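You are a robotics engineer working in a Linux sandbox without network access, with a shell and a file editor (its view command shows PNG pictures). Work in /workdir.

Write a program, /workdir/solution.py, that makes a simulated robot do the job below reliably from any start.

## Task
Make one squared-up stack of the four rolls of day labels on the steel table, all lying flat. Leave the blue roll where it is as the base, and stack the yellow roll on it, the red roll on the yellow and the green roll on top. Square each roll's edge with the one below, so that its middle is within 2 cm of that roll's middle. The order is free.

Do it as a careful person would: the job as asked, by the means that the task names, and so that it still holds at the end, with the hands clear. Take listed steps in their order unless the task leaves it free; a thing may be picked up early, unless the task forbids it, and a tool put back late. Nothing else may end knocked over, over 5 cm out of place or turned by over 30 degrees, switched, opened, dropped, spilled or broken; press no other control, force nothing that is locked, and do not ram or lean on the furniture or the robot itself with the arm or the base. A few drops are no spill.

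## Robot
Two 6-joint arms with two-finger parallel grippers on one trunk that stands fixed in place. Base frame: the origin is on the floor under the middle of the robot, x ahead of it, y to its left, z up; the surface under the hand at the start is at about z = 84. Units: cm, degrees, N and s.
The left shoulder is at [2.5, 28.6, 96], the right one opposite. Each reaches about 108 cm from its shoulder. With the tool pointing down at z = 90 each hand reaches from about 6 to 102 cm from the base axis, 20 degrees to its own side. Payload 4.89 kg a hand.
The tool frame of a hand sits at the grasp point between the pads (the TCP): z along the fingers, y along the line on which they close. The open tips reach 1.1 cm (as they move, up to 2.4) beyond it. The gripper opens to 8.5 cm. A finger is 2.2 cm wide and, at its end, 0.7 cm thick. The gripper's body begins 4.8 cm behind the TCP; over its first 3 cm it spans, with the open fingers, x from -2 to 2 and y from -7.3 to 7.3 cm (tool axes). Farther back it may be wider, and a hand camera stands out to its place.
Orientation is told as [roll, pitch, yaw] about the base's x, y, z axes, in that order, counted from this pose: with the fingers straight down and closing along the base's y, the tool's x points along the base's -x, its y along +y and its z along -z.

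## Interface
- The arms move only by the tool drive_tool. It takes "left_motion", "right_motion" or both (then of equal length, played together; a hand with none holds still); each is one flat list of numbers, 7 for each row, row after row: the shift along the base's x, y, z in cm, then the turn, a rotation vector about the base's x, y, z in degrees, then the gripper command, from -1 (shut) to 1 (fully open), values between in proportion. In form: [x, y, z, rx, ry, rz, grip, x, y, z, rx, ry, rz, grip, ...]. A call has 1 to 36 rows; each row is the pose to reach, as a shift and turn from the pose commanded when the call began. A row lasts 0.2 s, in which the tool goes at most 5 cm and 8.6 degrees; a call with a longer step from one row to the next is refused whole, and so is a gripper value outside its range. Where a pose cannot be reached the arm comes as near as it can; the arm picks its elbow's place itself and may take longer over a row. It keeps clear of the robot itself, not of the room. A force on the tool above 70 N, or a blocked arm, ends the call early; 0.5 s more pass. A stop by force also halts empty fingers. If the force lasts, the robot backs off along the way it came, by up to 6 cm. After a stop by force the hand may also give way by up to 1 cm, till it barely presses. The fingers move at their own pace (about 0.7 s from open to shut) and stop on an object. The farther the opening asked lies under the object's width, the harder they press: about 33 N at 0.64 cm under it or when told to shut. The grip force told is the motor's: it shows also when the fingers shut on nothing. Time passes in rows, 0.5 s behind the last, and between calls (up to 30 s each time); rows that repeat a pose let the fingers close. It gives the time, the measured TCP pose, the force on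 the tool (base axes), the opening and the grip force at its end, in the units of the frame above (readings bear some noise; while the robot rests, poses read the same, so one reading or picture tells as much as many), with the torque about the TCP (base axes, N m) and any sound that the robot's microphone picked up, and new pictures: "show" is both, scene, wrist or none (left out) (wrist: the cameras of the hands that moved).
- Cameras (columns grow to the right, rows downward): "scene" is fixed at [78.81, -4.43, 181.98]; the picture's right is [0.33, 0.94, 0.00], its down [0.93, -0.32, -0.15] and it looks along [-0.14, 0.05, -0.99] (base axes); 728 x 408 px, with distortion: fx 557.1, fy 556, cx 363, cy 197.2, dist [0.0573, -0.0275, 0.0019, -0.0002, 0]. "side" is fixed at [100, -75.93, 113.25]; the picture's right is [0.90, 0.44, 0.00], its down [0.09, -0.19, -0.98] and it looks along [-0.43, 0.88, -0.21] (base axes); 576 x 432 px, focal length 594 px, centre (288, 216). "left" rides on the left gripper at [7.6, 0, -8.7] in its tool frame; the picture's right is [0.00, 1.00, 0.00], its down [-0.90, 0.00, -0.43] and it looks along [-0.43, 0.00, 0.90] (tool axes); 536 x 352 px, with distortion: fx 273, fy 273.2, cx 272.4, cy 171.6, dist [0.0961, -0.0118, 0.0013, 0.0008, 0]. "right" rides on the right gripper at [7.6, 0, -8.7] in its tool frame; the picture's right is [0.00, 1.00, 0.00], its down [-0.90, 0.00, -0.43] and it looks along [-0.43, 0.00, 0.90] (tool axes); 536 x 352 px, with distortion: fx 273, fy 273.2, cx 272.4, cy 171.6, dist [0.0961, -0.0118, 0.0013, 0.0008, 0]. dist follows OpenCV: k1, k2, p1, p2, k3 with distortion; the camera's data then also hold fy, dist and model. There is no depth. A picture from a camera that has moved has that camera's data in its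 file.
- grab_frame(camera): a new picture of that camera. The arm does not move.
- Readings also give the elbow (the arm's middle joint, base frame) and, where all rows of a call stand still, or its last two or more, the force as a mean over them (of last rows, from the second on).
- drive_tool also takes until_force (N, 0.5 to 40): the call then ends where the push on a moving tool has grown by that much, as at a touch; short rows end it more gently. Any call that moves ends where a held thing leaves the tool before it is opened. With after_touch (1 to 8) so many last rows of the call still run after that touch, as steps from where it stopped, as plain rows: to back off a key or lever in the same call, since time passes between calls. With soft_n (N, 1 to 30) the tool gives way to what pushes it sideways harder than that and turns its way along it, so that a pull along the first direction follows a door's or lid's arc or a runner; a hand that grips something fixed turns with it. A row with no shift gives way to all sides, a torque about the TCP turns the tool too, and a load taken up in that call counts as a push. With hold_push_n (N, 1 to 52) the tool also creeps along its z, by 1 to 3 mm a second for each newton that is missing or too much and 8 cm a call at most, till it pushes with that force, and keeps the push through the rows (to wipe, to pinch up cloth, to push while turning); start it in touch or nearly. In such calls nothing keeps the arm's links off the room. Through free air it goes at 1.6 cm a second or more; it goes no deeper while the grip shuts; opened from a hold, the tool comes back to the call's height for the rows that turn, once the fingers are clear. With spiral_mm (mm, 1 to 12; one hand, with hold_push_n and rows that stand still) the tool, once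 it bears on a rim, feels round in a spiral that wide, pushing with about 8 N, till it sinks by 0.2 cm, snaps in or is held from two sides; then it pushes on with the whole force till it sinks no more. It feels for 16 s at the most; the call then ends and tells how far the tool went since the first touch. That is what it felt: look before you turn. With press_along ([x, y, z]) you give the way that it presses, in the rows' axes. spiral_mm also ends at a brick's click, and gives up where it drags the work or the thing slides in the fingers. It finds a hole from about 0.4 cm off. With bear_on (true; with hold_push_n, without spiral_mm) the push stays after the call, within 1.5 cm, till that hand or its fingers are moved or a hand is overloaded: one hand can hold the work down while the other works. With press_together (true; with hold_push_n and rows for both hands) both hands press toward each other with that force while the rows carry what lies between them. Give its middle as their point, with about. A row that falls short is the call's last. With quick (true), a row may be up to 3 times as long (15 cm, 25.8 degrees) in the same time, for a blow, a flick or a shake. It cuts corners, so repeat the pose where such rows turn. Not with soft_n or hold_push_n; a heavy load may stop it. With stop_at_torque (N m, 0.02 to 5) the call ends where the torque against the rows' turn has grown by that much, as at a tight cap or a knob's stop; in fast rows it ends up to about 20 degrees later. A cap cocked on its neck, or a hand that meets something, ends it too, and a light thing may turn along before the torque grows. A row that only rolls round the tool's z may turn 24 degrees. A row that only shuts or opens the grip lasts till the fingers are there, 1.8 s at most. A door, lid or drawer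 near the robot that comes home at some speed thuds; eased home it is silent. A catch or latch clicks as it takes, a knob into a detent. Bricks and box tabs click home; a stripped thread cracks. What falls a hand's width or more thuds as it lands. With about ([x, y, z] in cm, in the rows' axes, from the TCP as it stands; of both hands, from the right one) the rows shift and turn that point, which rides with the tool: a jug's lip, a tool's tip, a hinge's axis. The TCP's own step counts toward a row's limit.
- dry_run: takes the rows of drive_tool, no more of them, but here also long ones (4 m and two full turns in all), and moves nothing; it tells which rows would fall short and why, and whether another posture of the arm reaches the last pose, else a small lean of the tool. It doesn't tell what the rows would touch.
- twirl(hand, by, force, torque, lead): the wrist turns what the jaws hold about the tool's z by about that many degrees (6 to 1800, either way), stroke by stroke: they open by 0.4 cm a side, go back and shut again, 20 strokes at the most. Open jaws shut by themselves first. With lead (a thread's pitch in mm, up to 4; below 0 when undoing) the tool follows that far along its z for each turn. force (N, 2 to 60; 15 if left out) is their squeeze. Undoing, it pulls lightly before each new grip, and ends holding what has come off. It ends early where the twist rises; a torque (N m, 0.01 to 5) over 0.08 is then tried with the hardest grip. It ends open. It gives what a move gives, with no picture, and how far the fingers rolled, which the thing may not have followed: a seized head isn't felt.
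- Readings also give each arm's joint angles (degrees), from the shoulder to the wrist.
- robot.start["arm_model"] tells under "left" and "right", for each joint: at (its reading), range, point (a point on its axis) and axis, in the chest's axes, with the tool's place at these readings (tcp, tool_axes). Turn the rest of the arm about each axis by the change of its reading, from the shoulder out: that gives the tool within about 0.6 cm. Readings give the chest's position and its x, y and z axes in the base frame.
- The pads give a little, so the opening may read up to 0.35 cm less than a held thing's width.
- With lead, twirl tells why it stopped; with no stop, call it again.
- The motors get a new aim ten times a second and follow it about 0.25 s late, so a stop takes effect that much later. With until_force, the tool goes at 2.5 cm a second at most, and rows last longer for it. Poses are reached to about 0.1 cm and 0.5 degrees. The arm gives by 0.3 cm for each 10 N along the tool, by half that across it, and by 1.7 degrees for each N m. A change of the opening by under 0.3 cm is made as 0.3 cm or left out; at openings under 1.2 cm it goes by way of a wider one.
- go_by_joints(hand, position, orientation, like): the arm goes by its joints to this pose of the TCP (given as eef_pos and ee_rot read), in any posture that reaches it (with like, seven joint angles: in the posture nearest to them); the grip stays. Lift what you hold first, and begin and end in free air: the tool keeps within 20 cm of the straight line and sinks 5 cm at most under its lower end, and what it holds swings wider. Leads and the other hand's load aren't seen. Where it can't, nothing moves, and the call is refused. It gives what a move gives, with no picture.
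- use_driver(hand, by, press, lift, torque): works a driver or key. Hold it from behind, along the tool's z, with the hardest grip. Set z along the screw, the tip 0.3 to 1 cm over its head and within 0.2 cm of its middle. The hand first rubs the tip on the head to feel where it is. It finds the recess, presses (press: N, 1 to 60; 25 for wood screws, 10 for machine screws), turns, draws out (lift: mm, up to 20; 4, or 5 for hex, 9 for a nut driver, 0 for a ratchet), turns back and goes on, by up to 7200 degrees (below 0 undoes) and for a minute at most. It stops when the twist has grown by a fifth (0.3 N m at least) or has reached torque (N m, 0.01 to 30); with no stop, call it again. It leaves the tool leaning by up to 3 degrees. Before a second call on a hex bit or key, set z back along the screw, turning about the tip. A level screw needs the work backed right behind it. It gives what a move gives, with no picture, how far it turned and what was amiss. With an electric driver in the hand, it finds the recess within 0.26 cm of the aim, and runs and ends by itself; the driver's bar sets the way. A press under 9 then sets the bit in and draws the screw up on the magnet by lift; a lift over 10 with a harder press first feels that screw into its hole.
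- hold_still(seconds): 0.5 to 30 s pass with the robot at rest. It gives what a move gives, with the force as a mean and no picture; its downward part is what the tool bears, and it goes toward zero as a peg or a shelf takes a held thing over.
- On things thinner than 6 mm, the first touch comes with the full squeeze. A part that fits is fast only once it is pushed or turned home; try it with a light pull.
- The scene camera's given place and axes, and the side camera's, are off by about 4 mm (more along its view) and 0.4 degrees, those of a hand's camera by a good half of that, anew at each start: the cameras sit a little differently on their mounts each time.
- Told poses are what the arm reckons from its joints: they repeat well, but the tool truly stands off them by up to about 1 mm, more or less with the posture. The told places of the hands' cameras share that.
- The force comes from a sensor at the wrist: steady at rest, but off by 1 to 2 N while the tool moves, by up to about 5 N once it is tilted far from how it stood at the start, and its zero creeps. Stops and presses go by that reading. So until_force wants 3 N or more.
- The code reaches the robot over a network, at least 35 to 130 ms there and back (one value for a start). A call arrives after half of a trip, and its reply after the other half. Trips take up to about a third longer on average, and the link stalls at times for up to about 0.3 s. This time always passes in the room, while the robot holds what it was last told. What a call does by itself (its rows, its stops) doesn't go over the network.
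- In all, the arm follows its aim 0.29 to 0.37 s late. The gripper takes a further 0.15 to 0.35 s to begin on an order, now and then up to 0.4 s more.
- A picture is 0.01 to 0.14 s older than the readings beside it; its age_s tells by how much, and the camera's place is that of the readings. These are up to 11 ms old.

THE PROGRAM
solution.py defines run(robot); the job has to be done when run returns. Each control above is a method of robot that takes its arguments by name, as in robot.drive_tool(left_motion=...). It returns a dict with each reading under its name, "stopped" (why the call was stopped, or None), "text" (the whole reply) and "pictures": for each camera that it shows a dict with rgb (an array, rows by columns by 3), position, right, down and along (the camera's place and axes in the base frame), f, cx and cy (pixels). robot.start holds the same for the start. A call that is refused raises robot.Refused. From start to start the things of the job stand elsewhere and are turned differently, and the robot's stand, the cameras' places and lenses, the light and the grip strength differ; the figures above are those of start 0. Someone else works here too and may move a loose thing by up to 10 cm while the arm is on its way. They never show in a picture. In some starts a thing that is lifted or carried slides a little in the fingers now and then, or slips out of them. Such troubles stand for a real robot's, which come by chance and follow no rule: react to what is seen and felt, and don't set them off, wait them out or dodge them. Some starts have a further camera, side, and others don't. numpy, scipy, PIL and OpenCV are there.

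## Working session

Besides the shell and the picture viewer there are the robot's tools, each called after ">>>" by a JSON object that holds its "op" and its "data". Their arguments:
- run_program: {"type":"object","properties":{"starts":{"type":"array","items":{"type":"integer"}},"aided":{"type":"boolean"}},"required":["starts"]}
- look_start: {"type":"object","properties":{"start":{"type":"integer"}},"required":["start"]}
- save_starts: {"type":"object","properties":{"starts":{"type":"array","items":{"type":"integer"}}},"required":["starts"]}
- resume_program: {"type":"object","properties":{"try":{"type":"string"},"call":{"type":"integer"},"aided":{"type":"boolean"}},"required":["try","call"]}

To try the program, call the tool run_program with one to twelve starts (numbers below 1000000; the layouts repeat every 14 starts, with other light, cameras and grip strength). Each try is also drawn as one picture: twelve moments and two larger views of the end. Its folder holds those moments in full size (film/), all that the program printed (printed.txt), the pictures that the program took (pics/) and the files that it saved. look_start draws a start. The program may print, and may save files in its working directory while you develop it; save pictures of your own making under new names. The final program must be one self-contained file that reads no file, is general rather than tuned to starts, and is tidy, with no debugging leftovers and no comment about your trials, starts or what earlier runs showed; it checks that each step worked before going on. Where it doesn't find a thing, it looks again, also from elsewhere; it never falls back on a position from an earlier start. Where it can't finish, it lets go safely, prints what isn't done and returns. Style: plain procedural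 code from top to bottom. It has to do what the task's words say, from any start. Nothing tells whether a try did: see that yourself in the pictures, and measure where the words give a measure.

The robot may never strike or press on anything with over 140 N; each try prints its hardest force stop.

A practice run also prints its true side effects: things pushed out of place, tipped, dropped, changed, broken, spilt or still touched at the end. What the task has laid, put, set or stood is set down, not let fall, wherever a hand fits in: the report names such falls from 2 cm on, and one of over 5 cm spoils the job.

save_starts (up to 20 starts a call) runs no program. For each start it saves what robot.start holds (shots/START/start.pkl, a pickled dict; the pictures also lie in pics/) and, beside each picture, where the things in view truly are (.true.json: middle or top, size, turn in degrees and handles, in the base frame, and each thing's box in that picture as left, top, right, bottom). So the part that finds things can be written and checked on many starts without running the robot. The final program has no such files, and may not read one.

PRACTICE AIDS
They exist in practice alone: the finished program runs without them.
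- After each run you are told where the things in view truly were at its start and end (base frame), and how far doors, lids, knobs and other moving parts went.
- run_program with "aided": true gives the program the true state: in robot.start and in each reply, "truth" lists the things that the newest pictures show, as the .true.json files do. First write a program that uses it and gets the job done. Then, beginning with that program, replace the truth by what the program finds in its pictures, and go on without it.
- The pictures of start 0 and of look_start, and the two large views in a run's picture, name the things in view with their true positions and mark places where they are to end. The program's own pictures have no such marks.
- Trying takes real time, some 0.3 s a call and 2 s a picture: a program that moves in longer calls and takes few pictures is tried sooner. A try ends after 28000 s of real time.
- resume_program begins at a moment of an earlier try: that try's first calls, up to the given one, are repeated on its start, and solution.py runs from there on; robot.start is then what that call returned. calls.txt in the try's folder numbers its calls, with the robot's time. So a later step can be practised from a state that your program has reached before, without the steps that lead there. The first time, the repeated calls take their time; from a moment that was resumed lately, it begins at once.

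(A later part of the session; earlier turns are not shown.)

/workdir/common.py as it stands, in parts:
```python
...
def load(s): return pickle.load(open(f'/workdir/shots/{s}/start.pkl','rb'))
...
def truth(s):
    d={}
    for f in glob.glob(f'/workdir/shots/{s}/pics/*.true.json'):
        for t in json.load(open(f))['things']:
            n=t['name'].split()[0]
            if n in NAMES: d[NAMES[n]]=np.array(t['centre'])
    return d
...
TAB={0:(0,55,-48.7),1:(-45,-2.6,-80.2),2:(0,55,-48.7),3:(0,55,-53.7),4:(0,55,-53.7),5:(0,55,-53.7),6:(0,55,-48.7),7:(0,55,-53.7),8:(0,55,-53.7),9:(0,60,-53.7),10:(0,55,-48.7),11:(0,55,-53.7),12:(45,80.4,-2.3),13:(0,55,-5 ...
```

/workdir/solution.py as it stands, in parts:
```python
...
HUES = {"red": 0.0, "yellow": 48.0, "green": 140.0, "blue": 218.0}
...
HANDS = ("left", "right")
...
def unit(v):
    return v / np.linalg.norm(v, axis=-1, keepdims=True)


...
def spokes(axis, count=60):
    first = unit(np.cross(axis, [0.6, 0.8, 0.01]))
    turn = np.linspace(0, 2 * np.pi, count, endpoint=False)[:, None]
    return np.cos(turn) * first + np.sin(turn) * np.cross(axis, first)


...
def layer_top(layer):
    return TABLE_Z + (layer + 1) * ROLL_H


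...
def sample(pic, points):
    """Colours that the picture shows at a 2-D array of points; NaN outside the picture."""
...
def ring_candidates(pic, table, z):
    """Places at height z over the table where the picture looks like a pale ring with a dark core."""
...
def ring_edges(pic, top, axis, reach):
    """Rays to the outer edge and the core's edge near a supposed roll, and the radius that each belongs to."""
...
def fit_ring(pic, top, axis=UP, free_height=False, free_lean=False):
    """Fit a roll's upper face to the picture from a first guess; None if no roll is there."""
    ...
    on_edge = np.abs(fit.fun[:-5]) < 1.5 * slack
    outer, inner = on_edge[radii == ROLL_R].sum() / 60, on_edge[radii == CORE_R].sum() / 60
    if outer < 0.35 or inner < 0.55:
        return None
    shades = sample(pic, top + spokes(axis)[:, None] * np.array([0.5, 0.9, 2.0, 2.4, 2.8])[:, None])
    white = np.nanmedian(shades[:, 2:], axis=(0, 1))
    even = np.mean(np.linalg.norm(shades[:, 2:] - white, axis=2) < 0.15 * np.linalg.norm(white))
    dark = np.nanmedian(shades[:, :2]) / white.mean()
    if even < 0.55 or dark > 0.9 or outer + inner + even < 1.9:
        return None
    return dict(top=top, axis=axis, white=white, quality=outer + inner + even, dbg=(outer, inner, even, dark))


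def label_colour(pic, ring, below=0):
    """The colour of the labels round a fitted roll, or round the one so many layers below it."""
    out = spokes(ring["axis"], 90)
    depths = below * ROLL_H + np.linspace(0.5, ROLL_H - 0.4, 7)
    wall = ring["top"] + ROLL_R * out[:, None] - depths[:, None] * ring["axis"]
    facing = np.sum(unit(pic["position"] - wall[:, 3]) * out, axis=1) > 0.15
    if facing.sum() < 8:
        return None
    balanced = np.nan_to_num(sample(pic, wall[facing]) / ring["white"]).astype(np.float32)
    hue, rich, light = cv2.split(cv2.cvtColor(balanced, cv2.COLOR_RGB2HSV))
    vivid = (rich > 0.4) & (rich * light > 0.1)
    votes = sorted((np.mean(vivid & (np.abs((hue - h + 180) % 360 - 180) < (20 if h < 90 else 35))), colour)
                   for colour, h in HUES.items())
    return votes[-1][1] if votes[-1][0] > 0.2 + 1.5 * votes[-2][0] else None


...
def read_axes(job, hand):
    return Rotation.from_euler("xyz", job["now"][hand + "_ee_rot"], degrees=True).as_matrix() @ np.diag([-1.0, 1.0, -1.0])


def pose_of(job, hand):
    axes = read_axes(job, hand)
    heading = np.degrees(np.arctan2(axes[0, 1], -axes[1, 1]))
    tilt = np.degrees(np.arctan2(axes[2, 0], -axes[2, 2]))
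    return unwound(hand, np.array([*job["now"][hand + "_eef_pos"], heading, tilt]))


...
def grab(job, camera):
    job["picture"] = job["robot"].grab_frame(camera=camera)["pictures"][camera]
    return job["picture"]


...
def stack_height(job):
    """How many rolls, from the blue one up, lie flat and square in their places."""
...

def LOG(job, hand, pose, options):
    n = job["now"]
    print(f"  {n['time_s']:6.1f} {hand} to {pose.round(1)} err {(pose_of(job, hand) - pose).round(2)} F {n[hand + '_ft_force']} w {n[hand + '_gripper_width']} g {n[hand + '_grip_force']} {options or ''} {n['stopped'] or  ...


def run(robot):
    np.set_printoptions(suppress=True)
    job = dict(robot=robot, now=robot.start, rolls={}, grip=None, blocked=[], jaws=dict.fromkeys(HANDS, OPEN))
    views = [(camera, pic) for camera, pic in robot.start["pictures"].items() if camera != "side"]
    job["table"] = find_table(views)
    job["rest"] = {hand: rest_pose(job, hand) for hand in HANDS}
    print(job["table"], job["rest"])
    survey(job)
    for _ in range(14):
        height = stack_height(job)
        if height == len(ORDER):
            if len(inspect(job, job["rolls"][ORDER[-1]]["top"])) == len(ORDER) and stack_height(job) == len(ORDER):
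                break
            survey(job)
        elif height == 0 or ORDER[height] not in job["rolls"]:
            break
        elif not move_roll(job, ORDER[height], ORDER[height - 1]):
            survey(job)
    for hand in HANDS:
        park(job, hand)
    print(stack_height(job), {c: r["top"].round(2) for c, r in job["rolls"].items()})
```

```bash
cd /workdir && for s in 2 3 4 6; do echo "== $s"; grep -v "^  *[0-9.]* \(left\|right\) to" runs/006_start$s/printed.txt | grep -v "   ring" | cut -c1-200 | head -40; done
```

```text
== 2
{'score': np.float64(1635.658474085992), 'yaw': np.float64(0.0), 'axes': array([[ 1., -0.,  0.],
       [ 0.,  1.,  0.],
       [ 0.,  0.,  1.]]), 'corner': array([ 55. , -49.5,   0. ])} {'left': array([ 38. ,  28.6, 108. , 180. ,   0. ]), 'right': array([ 38. , -28.6, 108. , 180. ,   0. ])}
survey [array([71.1, 12.5, 86.7]), array([ 97.9, -12.2,  86.7]), array([ 90.2, -36.7,  86.7]), array([ 76.4, -32.1,  86.7])]
plan yellow blue [ 97.70360279 -12.36111393  86.7       ] (np.float64(2.132878477412795), 'right', {'axis': array([-0.5      ,  0.       , -0.8660254]), 'top': array([-0.13552904,  0.        , -0.2347
   grip [-0.13 -0.19 -0.25] [-0.14  0.   -0.23] [-30.5 -30.    0.1] [0.65 0.98 0.88 0.59]
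plan red yellow [ 97.82985678 -12.19826188  89.4       ] (np.float64(2.737655294206702), 'right', {'axis': array([-0.5      ,  0.       , -0.8660254]), 'top': array([-0.13552904,  0.        , -0.23474
The red roll slipped out of the fingers.
survey [array([85.1,  1.3, 86.7]), array([ 90.2, -36.7,  86.7]), array([ 97.6, -11.9,  86.7])]
plan red yellow [ 97.82985678 -12.19826188  89.4       ] (np.float64(2.677920751919655), 'right', {'axis': array([-0.5      ,  0.       , -0.8660254]), 'top': array([-0.13552904,  0.        , -0.23474
   grip [-0.1  -0.15 -0.18] [-0.14  0.   -0.23] [-30.3 -30.   -0. ] [0.57 1.   0.95 0.57]
plan green red [ 97.791372   -12.18926047  92.1       ] (np.float64(3.080375337597849), 'right', {'axis': array([ 0.5      ,  0.       , -0.8660254]), 'top': array([ 0.13552904,  0.        , -0.234743
   grip [ 0.08 -0.24 -0.21] [ 0.14  0.   -0.23] [29.8 30.  -0.1] [0.67 1.   0.94 0.25]
4 {'blue': array([ 97.86, -12.26,  86.7 ]), 'yellow': array([ 97.88, -12.17,  89.4 ]), 'red': array([ 97.63, -11.8 ,  92.1 ]), 'green': array([ 97.65, -11.75,  94.8 ])}
== 3
{'score': np.float64(1607.6660446459798), 'yaw': np.float64(0.0), 'axes': array([[ 1., -0.,  0.],
       [ 0.,  1.,  0.],
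       [ 0.,  0.,  1.]]), 'corner': array([ 54.5, -54. ,   0. ])} {'left': array([ 38. ,  28.6, 108. , 180. ,   0. ]), 'right': array([ 38. , -28.6, 108. , 180. ,   0. ])}
survey [array([84.6, 12.6, 86.7]), array([99.7, 11.2, 86.7]), array([ 92.1, -38.3,  86.7]), array([100.6, -13.4,  86.7])]
plan yellow None [66.5 -2.  84. ] (np.float64(0.6620781443404217), 'right', {'axis': array([-0.17364818,  0.        , -0.98480775]), 'top': array([-0.07537272,  0.        , -0.42745995])}, np.float64(
   grip [-0.06 -0.19 -0.13] [-0.08  0.   -0.43] [ -9.6 -10.    0.1] [0.45 0.93 0.88 0.49]
plan yellow blue [100.08104591  11.34306114  86.7       ] (np.float64(3.501997249206209), 'left', {'axis': array([ 0.57357644,  0.        , -0.81915204]), 'top': array([ 0.15341165,  0.        , -0.21
   grip not seen
plan red yellow [100.01059617  11.72552332  89.4       ] (np.float64(3.4239347063071297), 'left', {'axis': array([ 0.57357644,  0.        , -0.81915204]), 'top': array([ 0.15341165,  0.        , -0.21
   grip not seen
plan green None [66.5 -2.  84. ] (np.float64(2.081056188159141), 'right', {'axis': array([-0.5      ,  0.       , -0.8660254]), 'top': array([-0.13552904,  0.        , -0.23474319])}, np.float64(200.0
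   grip [-0.06 -0.26  0.  ] [-0.14  0.   -0.23] [-29.7 -30.   -0.4] [0.8  0.98 0.89 0.58]
plan green red [100.23372307  11.94826662  92.1       ] (np.float64(3.6020882683882034), 'left', {'axis': array([ 0.57357644,  0.        , -0.81915204]), 'top': array([ 0.15341165,  0.        , -0.219
The green roll slipped out of the fingers.
survey [array([65.6, -2. , 86.7])]
plan green red [100.19741052  11.95288414  92.1       ] (np.float64(3.5949788727366094), 'left', {'axis': array([ 0.57357644,  0.        , -0.81915204]), 'top': array([ 0.15341165,  0.        , -0.219
   grip not seen
4 {'blue': array([100.05,  11.53,  86.7 ]), 'yellow': array([100.05,  11.75,  89.4 ]), 'red': array([100.19,  11.94,  92.1 ]), 'green': array([100.46,  12.  ,  94.8 ])}
== 4
{'score': np.float64(1105.8992097481341), 'yaw': np.float64(0.0), 'axes': array([[ 1., -0.,  0.],
       [ 0.,  1.,  0.],
       [ 0.,  0.,  1.]]), 'corner': array([ 55. , -54.5,   0. ])} {'left': array([ 38. ,  28.6, 108. , 180. ,   0. ]), 'right': array([ 38. , -28.6, 108. , 180. ,   0. ])}
survey [array([81.9,  1.5, 86.7]), array([92.9, 16.9, 86.7]), array([68.3, 33.7, 86.7]), array([82.8, 33.1, 86.7])]
plan yellow blue [82.91060993 33.3759742  86.7       ] (np.float64(2.0864097564328974), 'left', {'axis': array([-0.5      ,  0.       , -0.8660254]), 'top': array([-0.13552904,  0.        , -0.2347431
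   grip [-0.17 -0.3  -0.25] [-0.14  0.   -0.23] [-30.4 -30.    0.1] [0.8  0.98 0.87 0.62]
plan red yellow [83.08527532 33.63714803 89.4       ] (np.float64(1.8823796178214776), 'left', {'axis': array([ 0.34202014,  0.        , -0.93969262]), 'top': array([ 0.11056999,  0.        , -0.30378
   grip not seen
plan green red [81.75864134 33.46701587 92.1       ] (np.float64(2.019825873373588), 'left', {'axis': array([-0.5      ,  0.       , -0.8660254]), 'top': array([-0.13552904,  0.        , -0.23474319])
   grip [-0.12 -0.32 -0.13] [-0.14  0.   -0.23] [-30.1 -30.    0.1] [0.75 1.   0.82 0.58]
survey []
1 {'blue': array([83.1, 33.7, 86.7]), 'red': array([82.57, 33.61, 92.1 ]), 'green': array([82.57, 33.61, 94.8 ])}
== 6
{'score': np.float64(1317.4834897757137), 'yaw': np.float64(0.0), 'axes': array([[ 1., -0.,  0.],
       [ 0.,  1.,  0.],
       [ 0.,  0.,  1.]]), 'corner': array([ 55. , -48.5,   0. ])} {'left': array([ 38. ,  28.6, 108. , 180. ,   0. ]), 'right': array([ 38. , -28.6, 108. , 180. ,   0. ])}
survey [array([87.7, 11.3, 86.7]), array([97.2, 14.1, 86.7]), array([80.3,  1.6, 86.7]), array([ 70.2, -30.8,  86.7])]
plan yellow blue [87.58557619 11.8208629  86.7       ] (np.float64(1.662044681813203), 'left', {'axis': array([-0.5      ,  0.       , -0.8660254]), 'top': array([-0.13552904,  0.        , -0.23474319
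   grip not seen
plan red yellow [87.9480295  11.83493499 89.4       ] (np.float64(1.0438637586440185), 'left', {'axis': array([-0.34202014,  0.        , -0.93969262]), 'top': array([-0.11056999,  0.        , -0.30378
   grip not seen
plan green red [88.04527687 11.90766275 92.1       ] (np.float64(12.089631567084378), 'left', {'axis': array([ 0.70710678,  0.        , -0.70710678]), 'top': array([ 0.21599026,  0.        , -0.215990
   grip [ 0.26 -0.13 -0.09] [ 0.22  0.   -0.22] [44.5 45.  -0.3] [0.8  1.   0.57 0.24]
4 {'blue': array([87.83, 11.72, 86.7 ]), 'yellow': array([87.99, 11.82, 89.4 ]), 'red': array([87.98, 11.9 , 92.1 ]), 'green': array([87.93, 11.91, 94.8 ])}
```

```bash
cd /workdir && grep -n -B14 -A22 "slipped" runs/006_start2/printed.txt | cut -c1-260; echo; grep -n -B14 -A22 "slipped" runs/006_start3/printed.txt | cut -c1-260
```

```text
34-    57.2 right to [ 97.8 -12.1  88.3 195.  -30. ] err [-0.05  0.03  0.81 -0.15 -0.  ] F [1.0, 0.3, 1.2] w 7.16 g 35.2 {'until_force': 3.5} stopped in row 10 (right hand): the force on the tool changed by as much as was asked; the commanded pose now lies on 
35-    58.5 right to [ 97.8 -12.   89.1 194.9 -30. ] err [ 0.    0.   -0.01  0.    0.  ] F [0.9, 0.3, 0.3] w 8.53 g 0.1   
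36-    60.5 right to [ 95.3 -12.7  98.8 195.  -30. ] err [-0.04 -0.01 -0.03 -0.25  0.2 ] F [0.6, 0.2, -0.7] w 8.53 g 0.0   
37-   ring yellow [ 97.83 -12.2   89.38] [-0.  0.  1.] [0.75 1.   1.   0.36]
38-plan red yellow [ 97.82985678 -12.19826188  89.4       ] (np.float64(2.737655294206702), 'right', {'axis': array([-0.5      ,  0.       , -0.8660254]), 'top': array([-0.13552904,  0.        , -0.23474319])}, np.float64(210.0))
39-    66.7 right to [ 68.6  11.3  96.1 210.  -30. ] err [-0.02  0.01  0.05 -0.   -0.3 ] F [1.0, 0.1, -0.1] w 8.53 g 0.1   
40-   ring red [70.95 12.45 86.7 ] [-0.  0.  1.] [0.62 1.   1.   0.39]
41-    71.5 right to [ 70.1  11.9  90.3 210.  -30. ] err [ 0.04 -0.   -0.01 -0.    0.2 ] F [1.3, 0.4, 0.1] w 8.53 g 0.1   
42-   ring red [70.94 12.49 86.68] [0. 0. 1.] [0.73 0.98 1.   0.49]
43-    73.8 right to [ 70.2  12.   89.8 210.  -30. ] err [-0.04 -0.04 -0.04 -0.    0.2 ] F [1.2, 0.0, 0.6] w 8.53 g 0.1   
44-    75.9 right to [ 70.9  12.5  86.4 210.  -30. ] err [ 0.04  0.02  0.03 -0.   -0.2 ] F [0.8, 0.2, 0.1] w 8.53 g 0.0 {'until_force': 5}  
45-    78.0 right to [ 71.   12.5  86.5 210.  -30.2] err [-0.02  0.01  0.02  0.    0.  ] F [0.7, 0.5, 0.1] w 7.19 g 35.9   
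46-    79.5 right to [ 70.9  12.5  90.4 210.  -30. ] err [ 0.01 -0.03  0.04 -0.    0.1 ] F [0.9, 0.2, -0.7] w 7.19 g 36.1   
47-    82.7 right to [100.9 -11.1  95.8 200.  -30. ] err [-9.79  7.7  -1.77  3.45 -0.1 ] F [1.1, 0.8, 0.2] w 0.0 g 29.4  stopped in row 12 (right hand): the held thing left the tool; the commanded pose is now the measured one 
48:The red roll slipped out of the fingers.
49-    84.4 right to [ 89.7  -4.   99.9 203.4 -30.1] err [0.01 0.03 0.02 0.05 0.  ] F [0.9, 0.1, -0.6] w 0.0 g 29.2   
50-    86.7 right to [ 89.7  -4.   99.9 203.5 -30.1] err [ 0.    0.01 -0.01  0.    0.  ] F [0.9, 0.1, -0.5] w 8.53 g 0.1   
51-    92.6 right to [ 38.  -28.6 108.  180.    0. ] err [-0.04 -0.04  0.   -0.1  -0.  ] F [1.0, 0.2, -0.2] w 8.53 g 0.0   
52-survey [array([85.1,  1.3, 86.7]), array([ 90.2, -36.7,  86.7]), array([ 97.6, -11.9,  86.7])]
53-    98.0 left to [ 75.3   4.9 105.1 160.  -12.4] err [-0.03 -0.04 -0.01  0.04  0.4 ] F [1.1, 2.1, 0.7] w 8.53 g 0.0   
54-   ring red [84.88  1.37 86.48] [-0. -0.  1.] [0.98 1.   1.   0.38]
55-   ring green [ 90.01 -36.17  86.62] [-0.  0.  1.] [0.92 1.   1.   0.33]
56-   ring yellow [ 97.82 -12.1   89.04] [-0.  0.  1.] [0.78 1.   1.   0.4 ]
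57-plan red yellow [ 97.82985678 -12.19826188  89.4       ] (np.float64(2.677920751919655), 'right', {'axis': array([-0.5      ,  0.       , -0.8660254]), 'top': array([-0.13552904,  0.        , -0.23474319])}, np.float64(200.0))
58-   106.3 left to [ 38.   28.6 108.  180.    0. ] err [ 0.01  0.05 -0.01 -0.1  -0.6 ] F [0.5, 1.7, 0.6] w 8.53 g 0.1   
59-   111.8 right to [ 82.4   0.5  96.1 200.  -30. ] err [-0.01  0.01 -0.04  0.15  0.2 ] F [0.7, -0.4, 0.3] w 8.53 g 0.1   
60-   ring red [84.95  1.23 86.72] [ 0. -0.  1.] [0.62 1.   1.   0.41]
61-   ring yellow [ 97.78 -12.21  89.42] [-0. -0.  1.] [0.48 0.97 1.   0.53]
62-   117.0 right to [ 84.    0.9  90.3 200.  -30. ] err [0.01 0.03 0.05 0.05 0.1 ] F [0.8, -0.1, 0.1] w 8.53 g 0.0   
63-   ring red [85.02  1.27 86.69] [0. 0. 1.] [0.67 1.   0.87 0.53]
64-   119.6 right to [ 84.2   1.   89.8 200.  -30. ] err [ 0.02 -0.08 -0.06  0.05  0.1 ] F [1.0, 0.2, 0.5] w 8.53 g 0.0   
65-   121.7 right to [ 85.    1.3  86.4 200.  -30. ] err [ 0.02  0.06  0.04 -0.35 -0.3 ] F [1.1, 0.0, 0.3] w 8.53 g 0.0 {'until_force': 5}  
66-   123.6 right to [ 85.    1.3  86.5 199.7 -30.3] err [-0.02  0.01  0.02  0.05 -0.  ] F [1.3, 0.2, -0.1] w 7.04 g 36.2   
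67-   125.2 right to [ 85.    1.3  90.4 200.  -30. ] err [-0.02 -0.04 -0.06  0.2  -0.1 ] F [1.0, 0.2, -1.2] w 7.04 g 35.6   
68-   126.9 right to [ 85.    1.2  95.8 200.2 -30.1] err [-0.01  0.03  0.02  0.    0.2 ] F [1.2, 0.3, -0.7] w 7.04 g 36.5   
69-   129.8 right to [100.9 -11.1  95.8 200.  -30. ] err [ 0.   -0.02  0.   -0.25 -0.1 ] F [0.5, 0.3, -0.6] w 7.04 g 35.8   
70-   ring None [ 97.88 -12.17  89.37] [0. 0. 1.] [0.78 0.87 0.99 0.31]

92-   197.9 right to [ 64.8  -4.   96.3 235.  -30. ] err [-0.01  0.01 -0.04  0.05 -0.  ] F [-2.2, 0.0, -1.0] w 8.53 g 0.1   
93-   ring green [66.45 -2.03 86.47] [-0. -0.  1.] [0.8  1.   1.   0.43]
94-plan green red [100.23372307  11.94826662  92.1       ] (np.float64(3.6020882683882034), 'left', {'axis': array([ 0.57357644,  0.        , -0.81915204]), 'top': array([ 0.15341165,  0.        , -0.21909454])}, np.float64(234.99999999999997))
95-   206.9 right to [ 38.  -28.6 108.  180.    0. ] err [ 0.04 -0.09  0.03  0.1  -0.1 ] F [-0.8, 0.5, -0.6] w 8.53 g 0.1   
96-   211.6 left to [ 68.2   0.4  96.  235.   35. ] err [ 0.02 -0.03  0.01 -0.14  0.1 ] F [0.1, -1.1, -0.2] w 8.53 g 0.1   
97-   ring None [66.36 -1.9  86.52] [-0. -0.  1.] [0.97 1.   1.   0.2 ]
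98-   216.0 left to [ 67.1  -0.9  90.2 235.   35. ] err [-0.01 -0.01 -0.08  0.2   0.1 ] F [0.2, -1.4, -0.3] w 8.53 g 0.1   
99-   ring None [66.33 -1.89 86.52] [-0. -0.  1.] [1.   1.   1.   0.22]
100-   219.0 left to [ 66.9  -1.   89.8 235.   35. ] err [0.   0.02 0.06 0.2  0.1 ] F [0.9, -1.8, -0.2] w 8.53 g 0.0   
101-   221.2 left to [ 66.3  -1.9  86.4 235.   35. ] err [-0.01  0.03  0.01 -0.17 -0.3 ] F [0.5, -1.3, -0.2] w 8.53 g 0.1 {'until_force': 5}  
102-   223.1 left to [ 66.3  -1.9  86.4 234.8  34.7] err [-0.01  0.    0.02 -0.04  0.1 ] F [0.1, -1.6, 0.1] w 7.04 g 31.2   
103-   224.7 left to [ 66.3  -1.9  90.4 235.   35. ] err [-0.02 -0.03 -0.04 -0.21 -0.2 ] F [0.2, -1.7, -0.6] w 5.6 g 2.0  stopped in row 4 (left hand): the held thing left the tool; the commanded pose is now the measured one 
104-   229.8 left to [ 91.4  18.2  98.5 325.   35. ] err [ 0.05  0.05 -0.01 -0.02  0.1 ] F [-0.2, -1.7, 0.5] w 0.0 g 17.6   
105-   ring red [100.2   11.95  92.05] [-0. -0.  1.] [1.   1.   1.   0.24]
106:The green roll slipped out of the fingers.
107-   234.9 left to [ 89.9  19.2 104.2 325.   35.1] err [ 0.   -0.05  0.02  0.06 -0.  ] F [0.1, -1.5, 0.1] w 0.0 g 17.5   
108-   236.9 left to [ 89.9  19.2 104.3 325.   35.1] err [ 0.    0.01  0.   -0.03 -0.2 ] F [0.2, -1.2, -0.1] w 8.48 g 0.0   
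109-   238.9 left to [ 89.9  19.2 112.  325.   34.9] err [-0.05 -0.01 -0.02  0.    0.  ] F [-0.3, -2.0, -0.1] w 8.53 g 0.0   
110-   246.6 left to [ 38.   28.6 108.  180.    0. ] err [0.02 0.03 0.02 0.1  0.4 ] F [0.2, -0.4, 0.2] w 8.53 g 0.1   
111-survey [array([65.6, -2. , 86.7])]
112-   250.8 right to [ 55.8  -5.6 105.1 200.  -12.4] err [ 0.03  0.02 -0.04  0.02  0.2 ] F [-1.1, -0.4, -1.0] w 8.53 g 0.0   
113-   ring green [65.98 -1.97 86.52] [-0. -0.  1.] [0.9  1.   1.   0.41]
114-   257.4 right to [ 87.9   4.5 102.5 210.  -24.4] err [-0.05  0.01  0.01 -0.28  0.1 ] F [-2.0, 0.1, -0.3] w 8.53 g 0.0   
115-   ring red [100.25  11.69  91.88] [-0.  0.  1.] [0.68 1.   1.   0.46]
116-plan green red [100.19741052  11.95288414  92.1       ] (np.float64(3.5949788727366094), 'left', {'axis': array([ 0.57357644,  0.        , -0.81915204]), 'top': array([ 0.15341165,  0.        , -0.21909454])}, np.float64(215.0))
117-   267.7 right to [ 38.  -28.6 108.  180.    0. ] err [-0.01  0.02  0.02  0.   -0.2 ] F [0.3, -0.2, 0.7] w 8.53 g 0.0   
118-   272.5 left to [ 68.4  -0.2  96.  215.   35. ] err [-0.04 -0.06  0.   -0.01 -0.2 ] F [0.5, -1.0, -0.4] w 8.48 g 0.0   
119-   ring None [66.15 -1.77 86.47] [-0. -0.  1.] [1.  1.  1.  0.2]
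120-   276.1 left to [ 67.1  -1.1  90.2 215.   35. ] err [ 0.06  0.    0.03 -0.11 -0.1 ] F [0.1, -0.8, -0.1] w 8.48 g 0.1   
121-   ring None [66.14 -1.72 86.53] [-0. -0.  1.] [1.   1.   1.   0.23]
122-   278.3 left to [ 67.   -1.1  89.8 215.   35. ] err [-0.08  0.06 -0.04 -0.03  0.1 ] F [0.1, -1.0, 0.0] w 8.48 g 0.1   
123-   280.4 left to [ 66.1  -1.7  86.4 215.   35. ] err [ 0.02  0.    0.03 -0.11 -0.2 ] F [0.5, -1.0, -0.1] w 8.48 g 0.1 {'until_force': 5}  
124-   282.4 left to [ 66.2  -1.7  86.5 214.9  34.8] err [ 0.   -0.01  0.03  0.09  0.2 ] F [-0.3, -0.9, 2.4] w 7.16 g 30.4   
125-   283.9 left to [ 66.1  -1.7  90.4 215.   35. ] err [-0.01  0.01 -0.06 -0.09  0.  ] F [0.9, -1.4, -1.1] w 7.16 g 30.1   
126-   289.8 left to [ 91.3  18.2  98.5 325.   35. ] err [ 0.09 -0.05  0.02 -0.04 -0.1 ] F [-0.5, -2.0, -0.4] w 7.16 g 31.0   
127-   ring red [100.19  11.94  92.06] [-0. -0.  1.] [1.   1.   1.   0.23]
128-   grip not seen
```

```bash
cd /workdir && cat runs/006_start2/calls.txt | cut -c1-200 | sed -n 1,80p; ls runs/006_start2 runs/006_start2/film
```

```text
1 6.6 s drive_tool
2 10.6 s drive_tool
3 10.6 s grab_frame
4 14.5 s drive_tool
5 14.5 s grab_frame
6 20.1 s drive_tool
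7 24.6 s drive_tool
8 24.6 s grab_frame
9 29.0 s drive_tool
10 29.1 s grab_frame
11 34.4 s drive_tool
12 34.4 s grab_frame
13 37.4 s drive_tool
14 37.5 s grab_frame
15 40.2 s drive_tool
16 42.4 s drive_tool
17 44.5 s drive_tool
18 46.0 s drive_tool
19 49.7 s drive_tool
20 49.8 s grab_frame
21 52.5 s drive_tool
22 54.6 s drive_tool
23 57.2 s drive_tool
24 58.5 s drive_tool
25 60.5 s drive_tool
26 60.5 s grab_frame
27 66.7 s drive_tool
28 66.7 s grab_frame
29 71.5 s drive_tool
30 71.6 s grab_frame
31 73.8 s drive_tool
32 75.9 s drive_tool
33 78.0 s drive_tool
34 79.5 s drive_tool
35 82.7 s drive_tool
36 84.4 s drive_tool
37 86.7 s drive_tool
38 92.6 s drive_tool
39 92.7 s grab_frame
40 98.0 s drive_tool
41 98.0 s grab_frame
42 106.3 s drive_tool
43 111.8 s drive_tool
44 111.9 s grab_frame
45 117.0 s drive_tool
46 117.1 s grab_frame
47 119.6 s drive_tool
48 121.7 s drive_tool
49 123.6 s drive_tool
50 125.2 s drive_tool
51 126.9 s drive_tool
52 129.8 s drive_tool
53 129.8 s grab_frame
54 133.8 s drive_tool
55 135.9 s drive_tool
56 138.6 s drive_tool
57 139.9 s drive_tool
58 142.1 s drive_tool
59 142.1 s grab_frame
60 148.3 s drive_tool
61 154.2 s drive_tool
62 157.3 s drive_tool
63 157.4 s grab_frame
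64 161.4 s drive_tool
65 161.5 s grab_frame
66 165.0 s drive_tool
67 167.2 s drive_tool
68 169.1 s drive_tool
69 170.6 s drive_tool
70 174.0 s drive_tool
71 174.0 s grab_frame
72 178.9 s drive_tool
73 180.9 s drive_tool
74 183.5 s drive_tool
75 185.2 s drive_tool
76 187.2 s drive_tool
77 187.2 s grab_frame
78 194.2 s drive_tool
79 198.9 s drive_tool
80 203.6 s drive_tool
runs/006_start2:
calls.txt
film
film.png
pics
printed.txt
solution.py

runs/006_start2/film:
00_0s.png
01_20s.png
02_34s.png
03_53s.png
04_67s.png
05_87s.png
06_93s.png
07_117s.png
08_134s.png
09_165s.png
10_183s.png
11_216s.png
```

```bash
cd /workdir && python3 - <<'E'
import cv2,numpy as np
fs=['runs/006_start1/pics/016_right.png','runs/006_start1/pics/013_right.png']
import glob
fs+=sorted(glob.glob('runs/006_start4/pics/*_left.png'))[-12:-11]
print(sorted(glob.glob('runs/006_start4/pics/*_left.png')))
print(sorted(glob.glob('runs/006_start5/pics/*_left.png'))[:12])
E
grep -n "   ring\|plan\|survey" runs/006_start4/printed.txt | cut -c1-120 | tail -22; cat runs/006_start4/calls.txt | grep grab | tr '\n' ' '
```

```text
['runs/006_start4/pics/000_left.png', 'runs/006_start4/pics/007_left.png', 'runs/006_start4/pics/010_left.png', 'runs/006_start4/pics/013_left.png', 'runs/006_start4/pics/015_left.png', 'runs/006_start4/pics/023_left.png', 'runs/006_start4/pics/031_left.png', 'runs/006_start4/pics/037_left.png', 'runs/006_start4/pics/040_left.png', 'runs/006_start4/pics/049_left.png', 'runs/006_start4/pics/057_left.png', 'runs/006_start4/pics/060_left.png', 'runs/006_start4/pics/062_left.png', 'runs/006_start4/pics/071_left.png', 'runs/006_start4/pics/079_left.png', 'runs/006_start4/pics/081_left.png', 'runs/006_start4/pics/086_left.png', 'runs/006_start4/pics/090_left.png', 'runs/006_start4/pics/092_left.png',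 'runs/006_start4/pics/095_left.png', 'runs/006_start4/pics/110_left.png', 'runs/006_start4/pics/112_left.png', 'runs/006_start4/pics/116_left.png', 'runs/006_start4/pics/121_left.png']
['runs/006_start5/pics/000_left.png', 'runs/006_start5/pics/006_left.png', 'runs/006_start5/pics/014_left.png', 'runs/006_start5/pics/067_left.png', 'runs/006_start5/pics/070_left.png', 'runs/006_start5/pics/077_left.png', 'runs/006_start5/pics/084_left.png', 'runs/006_start5/pics/086_left.png', 'runs/006_start5/pics/093_left.png', 'runs/006_start5/pics/099_left.png', 'runs/006_start5/pics/102_left.png', 'runs/006_start5/pics/108_left.png']
19:   ring yellow [82.26  1.91 86.71] [-0.  0.  1.] [0.77 1.   0.96 0.5 ]
20:   ring green [93.37 17.38 86.67] [-0. -0.  1.] [0.75 0.92 1.   0.55]
21:   ring blue [83.13 33.45 86.7 ] [-0. -0.  1.] [0.55 0.83 0.63 0.66]
27:   ring None [83.1  33.7  86.68] [-0.  0.  1.] [0.83 0.93 0.84 0.46]
34:   ring yellow [83.09 33.64 89.47] [-0.  0.  1.] [0.8  1.   1.   0.47]
35:plan red yellow [83.08527532 33.63714803 89.4       ] (np.float64(1.8823796178214776), 'left', {'axis': array([ 0.342
39:   ring None [67.84 34.14 86.5 ] [-0. -0.  1.] [1.   1.   1.   0.19]
41:   ring None [67.85 34.11 86.5 ] [0. 0. 1.] [1.   1.   0.82 0.07]
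48:   ring None [82.36 33.54 89.17] [0. 0. 1.] [1.   1.   1.   0.17]
55:   ring None [81.76 33.47 91.87] [ 0. -0.  1.] [1.   1.   1.   0.15]
56:plan green red [81.75864134 33.46701587 92.1       ] (np.float64(2.019825873373588), 'left', {'axis': array([-0.5    
58:   ring green [93.36 17.35 86.7 ] [-0. -0.  1.] [0.78 1.   1.   0.49]
60:   ring green [93.37 17.41 86.7 ] [-0.  0.  1.] [0.73 1.   1.   0.47]
67:   ring red [82.57 33.61 92.12] [-0. -0.  1.] [0.93 0.92 0.82 0.46]
74:   ring green [82.51 33.57 94.84] [-0.  0.  1.] [0.78 1.   1.   0.49]
76:   ring green [82.33 33.32 94.8 ] [-0. -0.  1.] [0.92 1.   1.   0.45]
78:survey []
80:   ring green [82.44 33.38 94.76] [-0. -0.  1.] [0.75 1.   1.   0.46]
83:   ring green [82.37 33.32 94.77] [-0. -0.  1.] [0.75 1.   1.   0.48]
85:   ring green [82.31 33.32 94.8 ] [-0. -0.  1.] [0.9  1.   1.   0.47]
87:   ring green [82.36 33.32 94.77] [-0. -0.  1.] [0.88 1.   1.   0.46]
101:   ring None [82.57 33.61 94.74] [0. 0. 1.] [0.77 1.   0.98 0.42]
3 10.1 s grab_frame 5 15.2 s grab_frame 7 20.9 s grab_frame 9 27.6 s grab_frame 11 31.8 s grab_frame 17 44.0 s grab_frame 23 54.5 s grab_frame 27 67.8 s grab_frame 29 71.9 s grab_frame 36 84.2 s grab_frame 42 96.9 s grab_frame 44 108.3 s grab_frame 46 113.6 s grab_frame 53 126.4 s grab_frame 59 139.6 s grab_frame 61 146.3 s grab_frame 63 152.6 s grab_frame 65 157.0 s grab_frame 68 164.6 s grab_frame 70 169.4 s grab_frame 72 174.0 s grab_frame 75 183.6 s grab_frame 77 189.6 s grab_frame 79 198.3 s grab_frame 81 206.5 s grab_frame 84 218.8 s grab_frame 86 226.3 s grab_frame 89 234.3 s grab_frame 93 245.6 s grab_frame 
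```

View /workdir/runs/006_start1/pics/016_right.png

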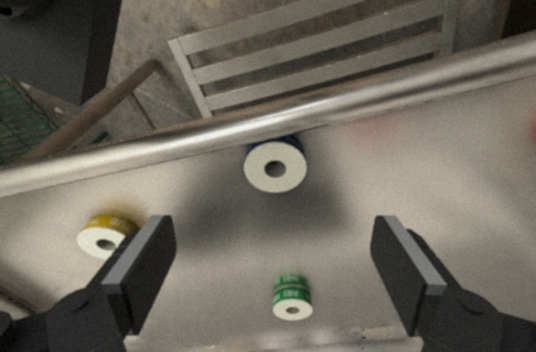

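```bash
cd /workdir && python3 - <<'E'
import cv2,numpy as np
fs=['runs/006_start4/pics/081_left.png','runs/006_start4/pics/086_left.png','runs/006_start5/pics/067_left.png','runs/006_start5/pics/070_left.png']
ims=[cv2.imread(f) for f in fs]
cv2.imwrite('pics/o.png',np.vstack([np.hstack(ims[:2]),np.hstack(ims[2:])]))
E
```

```text
(no output)
```

View /workdir/pics/o.png

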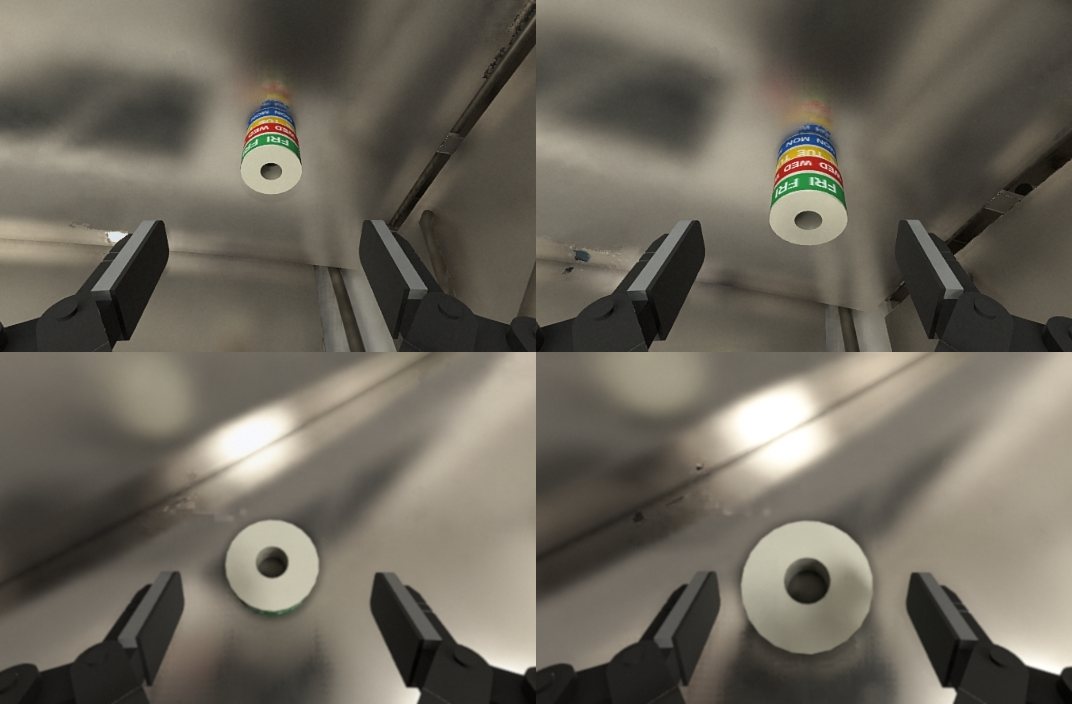

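```bash
cd /workdir && cat runs/006_start5/pics/070_left.json | head -c 900; echo; cat >> common.py <<'E'

def runpic(path):
    j=json.load(open(path[:-4]+'.json'))
    p={k:(np.array(v) if isinstance(v,list) else v) for k,v in j.items()}
    p['rgb']=cv2.imread(path)[...,::-1].copy()
    return p
def table_of(L):
    yaw,x,y=TAB[L%14]; c,s=np.cos(np.radians(yaw)),np.sin(np.radians(yaw))
    return dict(yaw=yaw,axes=np.array([[c,-s,0],[s,c,0],[0,0,1]]),corner=np.array([x,y,0.]))
E
grep -n "   ring\|plan\|survey\|not where" runs/006_start5/printed.txt | cut -c1-150 | sed -n 20,40p
```

```text
{"position": [100.24, 5.92, 101.33], "right": [-0.5771, -0.8166, -0.0016], "down": [-0.743, 0.5259, -0.4141], "along": [0.339, -0.2379, -0.9103], "f": 273.0, "cx": 272.4, "cy": 171.6, "fy": 273.2, "dist": [0.0961, -0.0118, 0.0013, 0.0008, 0], "model": "radial", "age_s": 0.022}
63:The green roll is not where it was.
68:   ring green [103.58   4.26  86.69] [-0. -0.  1.] [0.78 1.   1.   0.48]
69:plan green None [66.5  2.5 84. ] (np.float64(4.741610448050772), 'left', {'axis': array([ 0.76604444,  0.        , -0.64278761]), 'top': array([ 0.
74:   ring None [103.12   4.01  86.27] [-0.  0.  1.] [1.   1.   0.9  0.24]
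76:The green roll is not where it was.
81:   ring green [103.6    4.24  86.7 ] [-0. -0.  1.] [0.78 1.   1.   0.49]
82:plan green None [66.5  2.5 84. ] (np.float64(4.742662532962487), 'left', {'axis': array([ 0.76604444,  0.        , -0.64278761]), 'top': array([ 0.
87:   ring None [103.15   4.04  86.24] [-0.  0.  1.] [1.   1.   0.88 0.24]
89:The green roll is not where it was.
94:   ring green [103.55   4.25  86.73] [-0. -0.  1.] [0.78 1.   1.   0.48]
95:plan green None [66.5  2.5 84. ] (np.float64(4.7516882857681555), 'left', {'axis': array([ 0.76604444,  0.        , -0.64278761]), 'top': array([ 0
100:   ring None [103.16   4.04  86.26] [-0.  0.  1.] [1.   1.   0.91 0.23]
102:The green roll is not where it was.
107:   ring green [103.59   4.26  86.69] [-0. -0.  1.] [0.8  1.   1.   0.49]
108:plan green None [66.5  2.5 84. ] (np.float64(4.75342938799034), 'left', {'axis': array([ 0.76604444,  0.        , -0.64278761]), 'top': array([ 0.
113:   ring None [103.14   4.06  86.27] [-0.  0.  1.] [1.   1.   0.89 0.24]
115:The green roll is not where it was.
120:   ring green [103.57   4.26  86.73] [-0. -0.  1.] [0.78 1.   1.   0.48]
121:plan green None [66.5  2.5 84. ] (np.float64(4.742786079048319), 'left', {'axis': array([ 0.76604444,  0.        , -0.64278761]), 'top': array([ 0
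126:   ring None [103.13   4.03  86.28] [-0.  0.  1.] [1.   1.   0.91 0.24]
128:The green roll is not where it was.
```

```bash
cd /workdir && cat > t1.py <<'E'
from common import *
import solution as S
np.set_printoptions(suppress=True,precision=2)
p=runpic('runs/006_start5/pics/070_left.png'); tb=table_of(5)
for layer in range(3):
    c=S.ring_candidates(p,tb,S.layer_top(layer)); print(layer,c)
    for g in c: print('  ',S.fit_ring(p,g,free_height=True))
print(S.fit_ring(p,np.array([103.2,4.1,86.7]),free_height=True))
print(truth(5))
E
python3 t1.py
```

```text
0 [[103.     4.05  86.7 ]
 [105.25   0.05  86.7 ]
 [115.     8.8   86.7 ]]
   None
   None
   None
1 [[102.     3.8   89.4 ]
 [109.5   10.05  89.4 ]
 [109.25   8.3   89.4 ]
 [ 98.     0.8   89.4 ]
 [103.5    0.3   89.4 ]
 [112.25   8.05  89.4 ]]
   None
   None
   None
   None
   None
   None
2 [[107.25   9.3   92.1 ]
 [ 98.5    2.05  92.1 ]]
   None
   None
None
{'yellow': array([ 83. , -41.3,  85.3]), 'blue': array([ 89.2, -29.1,  85.3]), 'red': array([62.2, 10.4, 85.3]), 'green': array([103.3,   4.2,  85.3])}
```

```bash
cd /workdir && cat > t1.py <<'E'
from common import *
import solution as S
np.set_printoptions(suppress=True,precision=2)
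p=runpic('runs/006_start5/pics/070_left.png'); tb=table_of(5)
top=np.array([103.2,4.1,86.5])
rays,radii=S.ring_edges(p,top,S.UP,0.9)
print((radii==S.ROLL_R).sum(),(radii==S.CORE_R).sum())
sh=S.sample(p, top + S.spokes(S.UP)[:, None] * np.array([0.5, 0.9, 2.0, 2.4, 2.8])[:, None])
print(sh.mean(2)[::4].T.round(0))
E
python3 t1.py
```

```text
60 60
[[ 42.  39.  39.  35.  28.  18.  15.  21.  31.  39.  39.  47.  52.  52.
   45.]
 [ 34.  35.  34.  26.  19.  34.  41.  60.  83.  93.  92.  91.  59.  46.
   31.]
 [129. 114. 115. 120. 133. 167. 184. 188. 188. 189. 185. 179. 167. 152.
  139.]
 [122. 111. 116. 118. 127. 175. 188. 187. 188. 189. 187. 180. 164. 148.
  132.]
 [121. 113. 118. 121. 138. 186. 192. 188. 189. 187. 186. 181. 163. 145.
  125.]]
```

```bash
cd /workdir && cat > t1.py <<'E'
from common import *
import solution as S
np.set_printoptions(suppress=True,precision=2,linewidth=200)
def dump(path,top,below=0):
    p=runpic(path); ring=S.fit_ring(p,np.array(top),free_height=True)
    out=S.spokes(ring['axis'],90); depths=below*2.7+np.linspace(0.5,2.3,7)
    wall=ring['top']+3.6*out[:,None]-depths[:,None]*ring['axis']
    f=np.sum(S.unit(p['position']-wall[:,3])*out,axis=1)
    s=S.sample(p,wall[f>0.15]); b=(s/ring['white']).astype(np.float32)
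    h,r,l=cv2.split(cv2.cvtColor(b,cv2.COLOR_RGB2HSV))
    print(path,ring['white'],f.max(),np.median(s,axis=(0,1)))
    print(' hue',np.percentile(h,[10,30,50,70,90]),'rich',np.percentile(r,[10,30,50,70,90]),'light',np.percentile(l,[10,30,50,70,90]))
dump('runs/006_start1/pics/016_right.png',[39,-46.8,86.9])
dump('runs/006_start4/pics/081_left.png',[82.33,33.32,94.8],2)
dump('runs/006_start4/pics/086_left.png',[82.33,33.32,94.8],2)
E
python3 t1.py
```

```text
runs/006_start1/pics/016_right.png [177.33 173.95 152.18] 0.5047280089367524 [48.23 51.96 58.66]
 hue [220.39 224.55 230.5  243.14 319.23] rich [0.03 0.07 0.24 0.35 0.46] light [0.21 0.25 0.39 0.63 0.69]
runs/006_start4/pics/081_left.png [194.08 191.17 166.45] 0.44646187965045253 [138.73 129.44  93.36]
 hue [ 40.25  46.82  48.13 219.69 221.08] rich [0.13 0.26 0.41 0.57 0.68] light [0.46 0.64 0.75 0.87 0.98]
runs/006_start4/pics/086_left.png [178.91 175.39 152.34] 0.5394129586784392 [161.53 143.98  89.87]
 hue [ 45.24  47.96  48.74 215.48 221.65] rich [0.11 0.31 0.44 0.64 0.79] light [0.62 0.8  0.93 1.05 1.13]
```

```bash
cd /workdir && python3 - <<'E'
import re
s=open('solution.py').read()
s=s.replace('''    if even < 0.55 or dark > 0.9 or outer + inner + even < 1.9:''','''    if dark > 0.9 or outer + inner + even < 1.9:''')
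s=s.replace('''    vivid = (rich > 0.4) & (rich * light > 0.1)
    votes = sorted((np.mean(vivid & (np.abs((hue - h + 180) % 360 - 180) < (20 if h < 90 else 35))), colour)
                   for colour, h in HUES.items())
    return votes[-1][1] if votes[-1][0] > 0.2 + 1.5 * votes[-2][0] else None''','''    vivid = (rich > 0.3) & (rich * light > 0.06)
    votes = sorted((np.mean(vivid & (np.abs((hue - h + 180) % 360 - 180) < (14 if h < 90 else 30))), colour)
                   for colour, h in HUES.items())
    return votes[-1][1] if votes[-1][0] > 0.15 + 1.5 * votes[-2][0] else None''')
s=s.replace('''    job["picture"] = job["robot"].grab_frame(camera=camera)["pictures"][camera]
''','''    reply = job["robot"].grab_frame(camera=camera)
    job["picture"] = reply["pictures"][camera]
    LOGPIC(job, camera, reply)
''')
s=s.replace('''def run(robot):''','''def LOGPIC(job, camera, reply):
    import pickle, copy
    job["npic"] = job.get("npic", 0) + 1
    names = {'monday': 'blue', 'tuesday': 'yellow', 'wednesday': 'red', 'friday': 'green'}
    truth = {names[t["name"].split()[0]]: t for t in reply.get("truth", []) if t["name"].split()[0] in names}
    rec = dict(pic=job["picture"], camera=camera, truth=truth, grip=copy.deepcopy(job["grip"]), rolls=copy.deepcopy(job["rolls"]), table=job["table"], time=job["now"]["time_s"])
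    if camera in HANDS:
        rec.update(pose=pose_of(job, camera), axes=read_axes(job, camera), width=job["now"][camera + "_gripper_width"])
    pickle.dump(rec, open(f"rec{job['npic']:03d}.pkl", "wb"))
    print(f" PIC {job['npic']} {camera}", {c: t.get("centre") for c, t in truth.items()} or "")


def run(robot):''')
s=s.replace('''    print(stack_height(job), {c: r["top"].round(2) for c, r in job["rolls"].items()})''','''    print(stack_height(job), {c: r["top"].round(2) for c, r in job["rolls"].items()})
    END()''')
# route all debug output to a file, keep the run report short
s=s.replace('''def LOG(job, hand, pose, options):''','''import builtins
_LOG = open("log.txt", "w")


def print(*a):
    builtins.print(*a, file=_LOG, flush=True)
    if isinstance(a[0], str) and a[0].startswith(("The ", "No ", "no route")):
        builtins.print(*a)


def END():
    _LOG.close()


def LOG(job, hand, pose, options):''')
open('solution.py','w').write(s)
E
python3 -c "import ast;ast.parse(open('/workdir/solution.py').read())"; cat shots/0/pics/000_scene.true.json | head -c 700
```

```text
{"time_s": 0.0, "things": [{"name": "tuesday label roll", "centre": [63.8, -27.5, 85.3], "size": [7.2, 7.2, 2.7], "yaw": 143.0, "tilt": 0, "foot_top_z": [84.0, 86.7], "box": [182, 219, 228, 262]}, {"name": "monday label roll", "centre": [79.4, -18.0, 85.3], "size": [7.2, 7.2, 2.7], "yaw": 107.0, "tilt": 0, "foot_top_z": [84.0, 86.7], "box": [263, 286, 307, 330]}, {"name": "wednesday label roll", "centre": [86.3, 24.1, 85.3], "size": [7.2, 7.2, 2.7], "yaw": -33.0, "tilt": 0, "foot_top_z": [84.0, 86.7], "box": [505, 244, 551, 287]}, {"name": "friday label roll", "centre": [78.4, -0.4, 85.3], "size": [7.2, 7.2, 2.7], "yaw": 28.0, "tilt": 0, "foot_top_z": [84.0, 86.7], "box": [359, 247, 401,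 290
```

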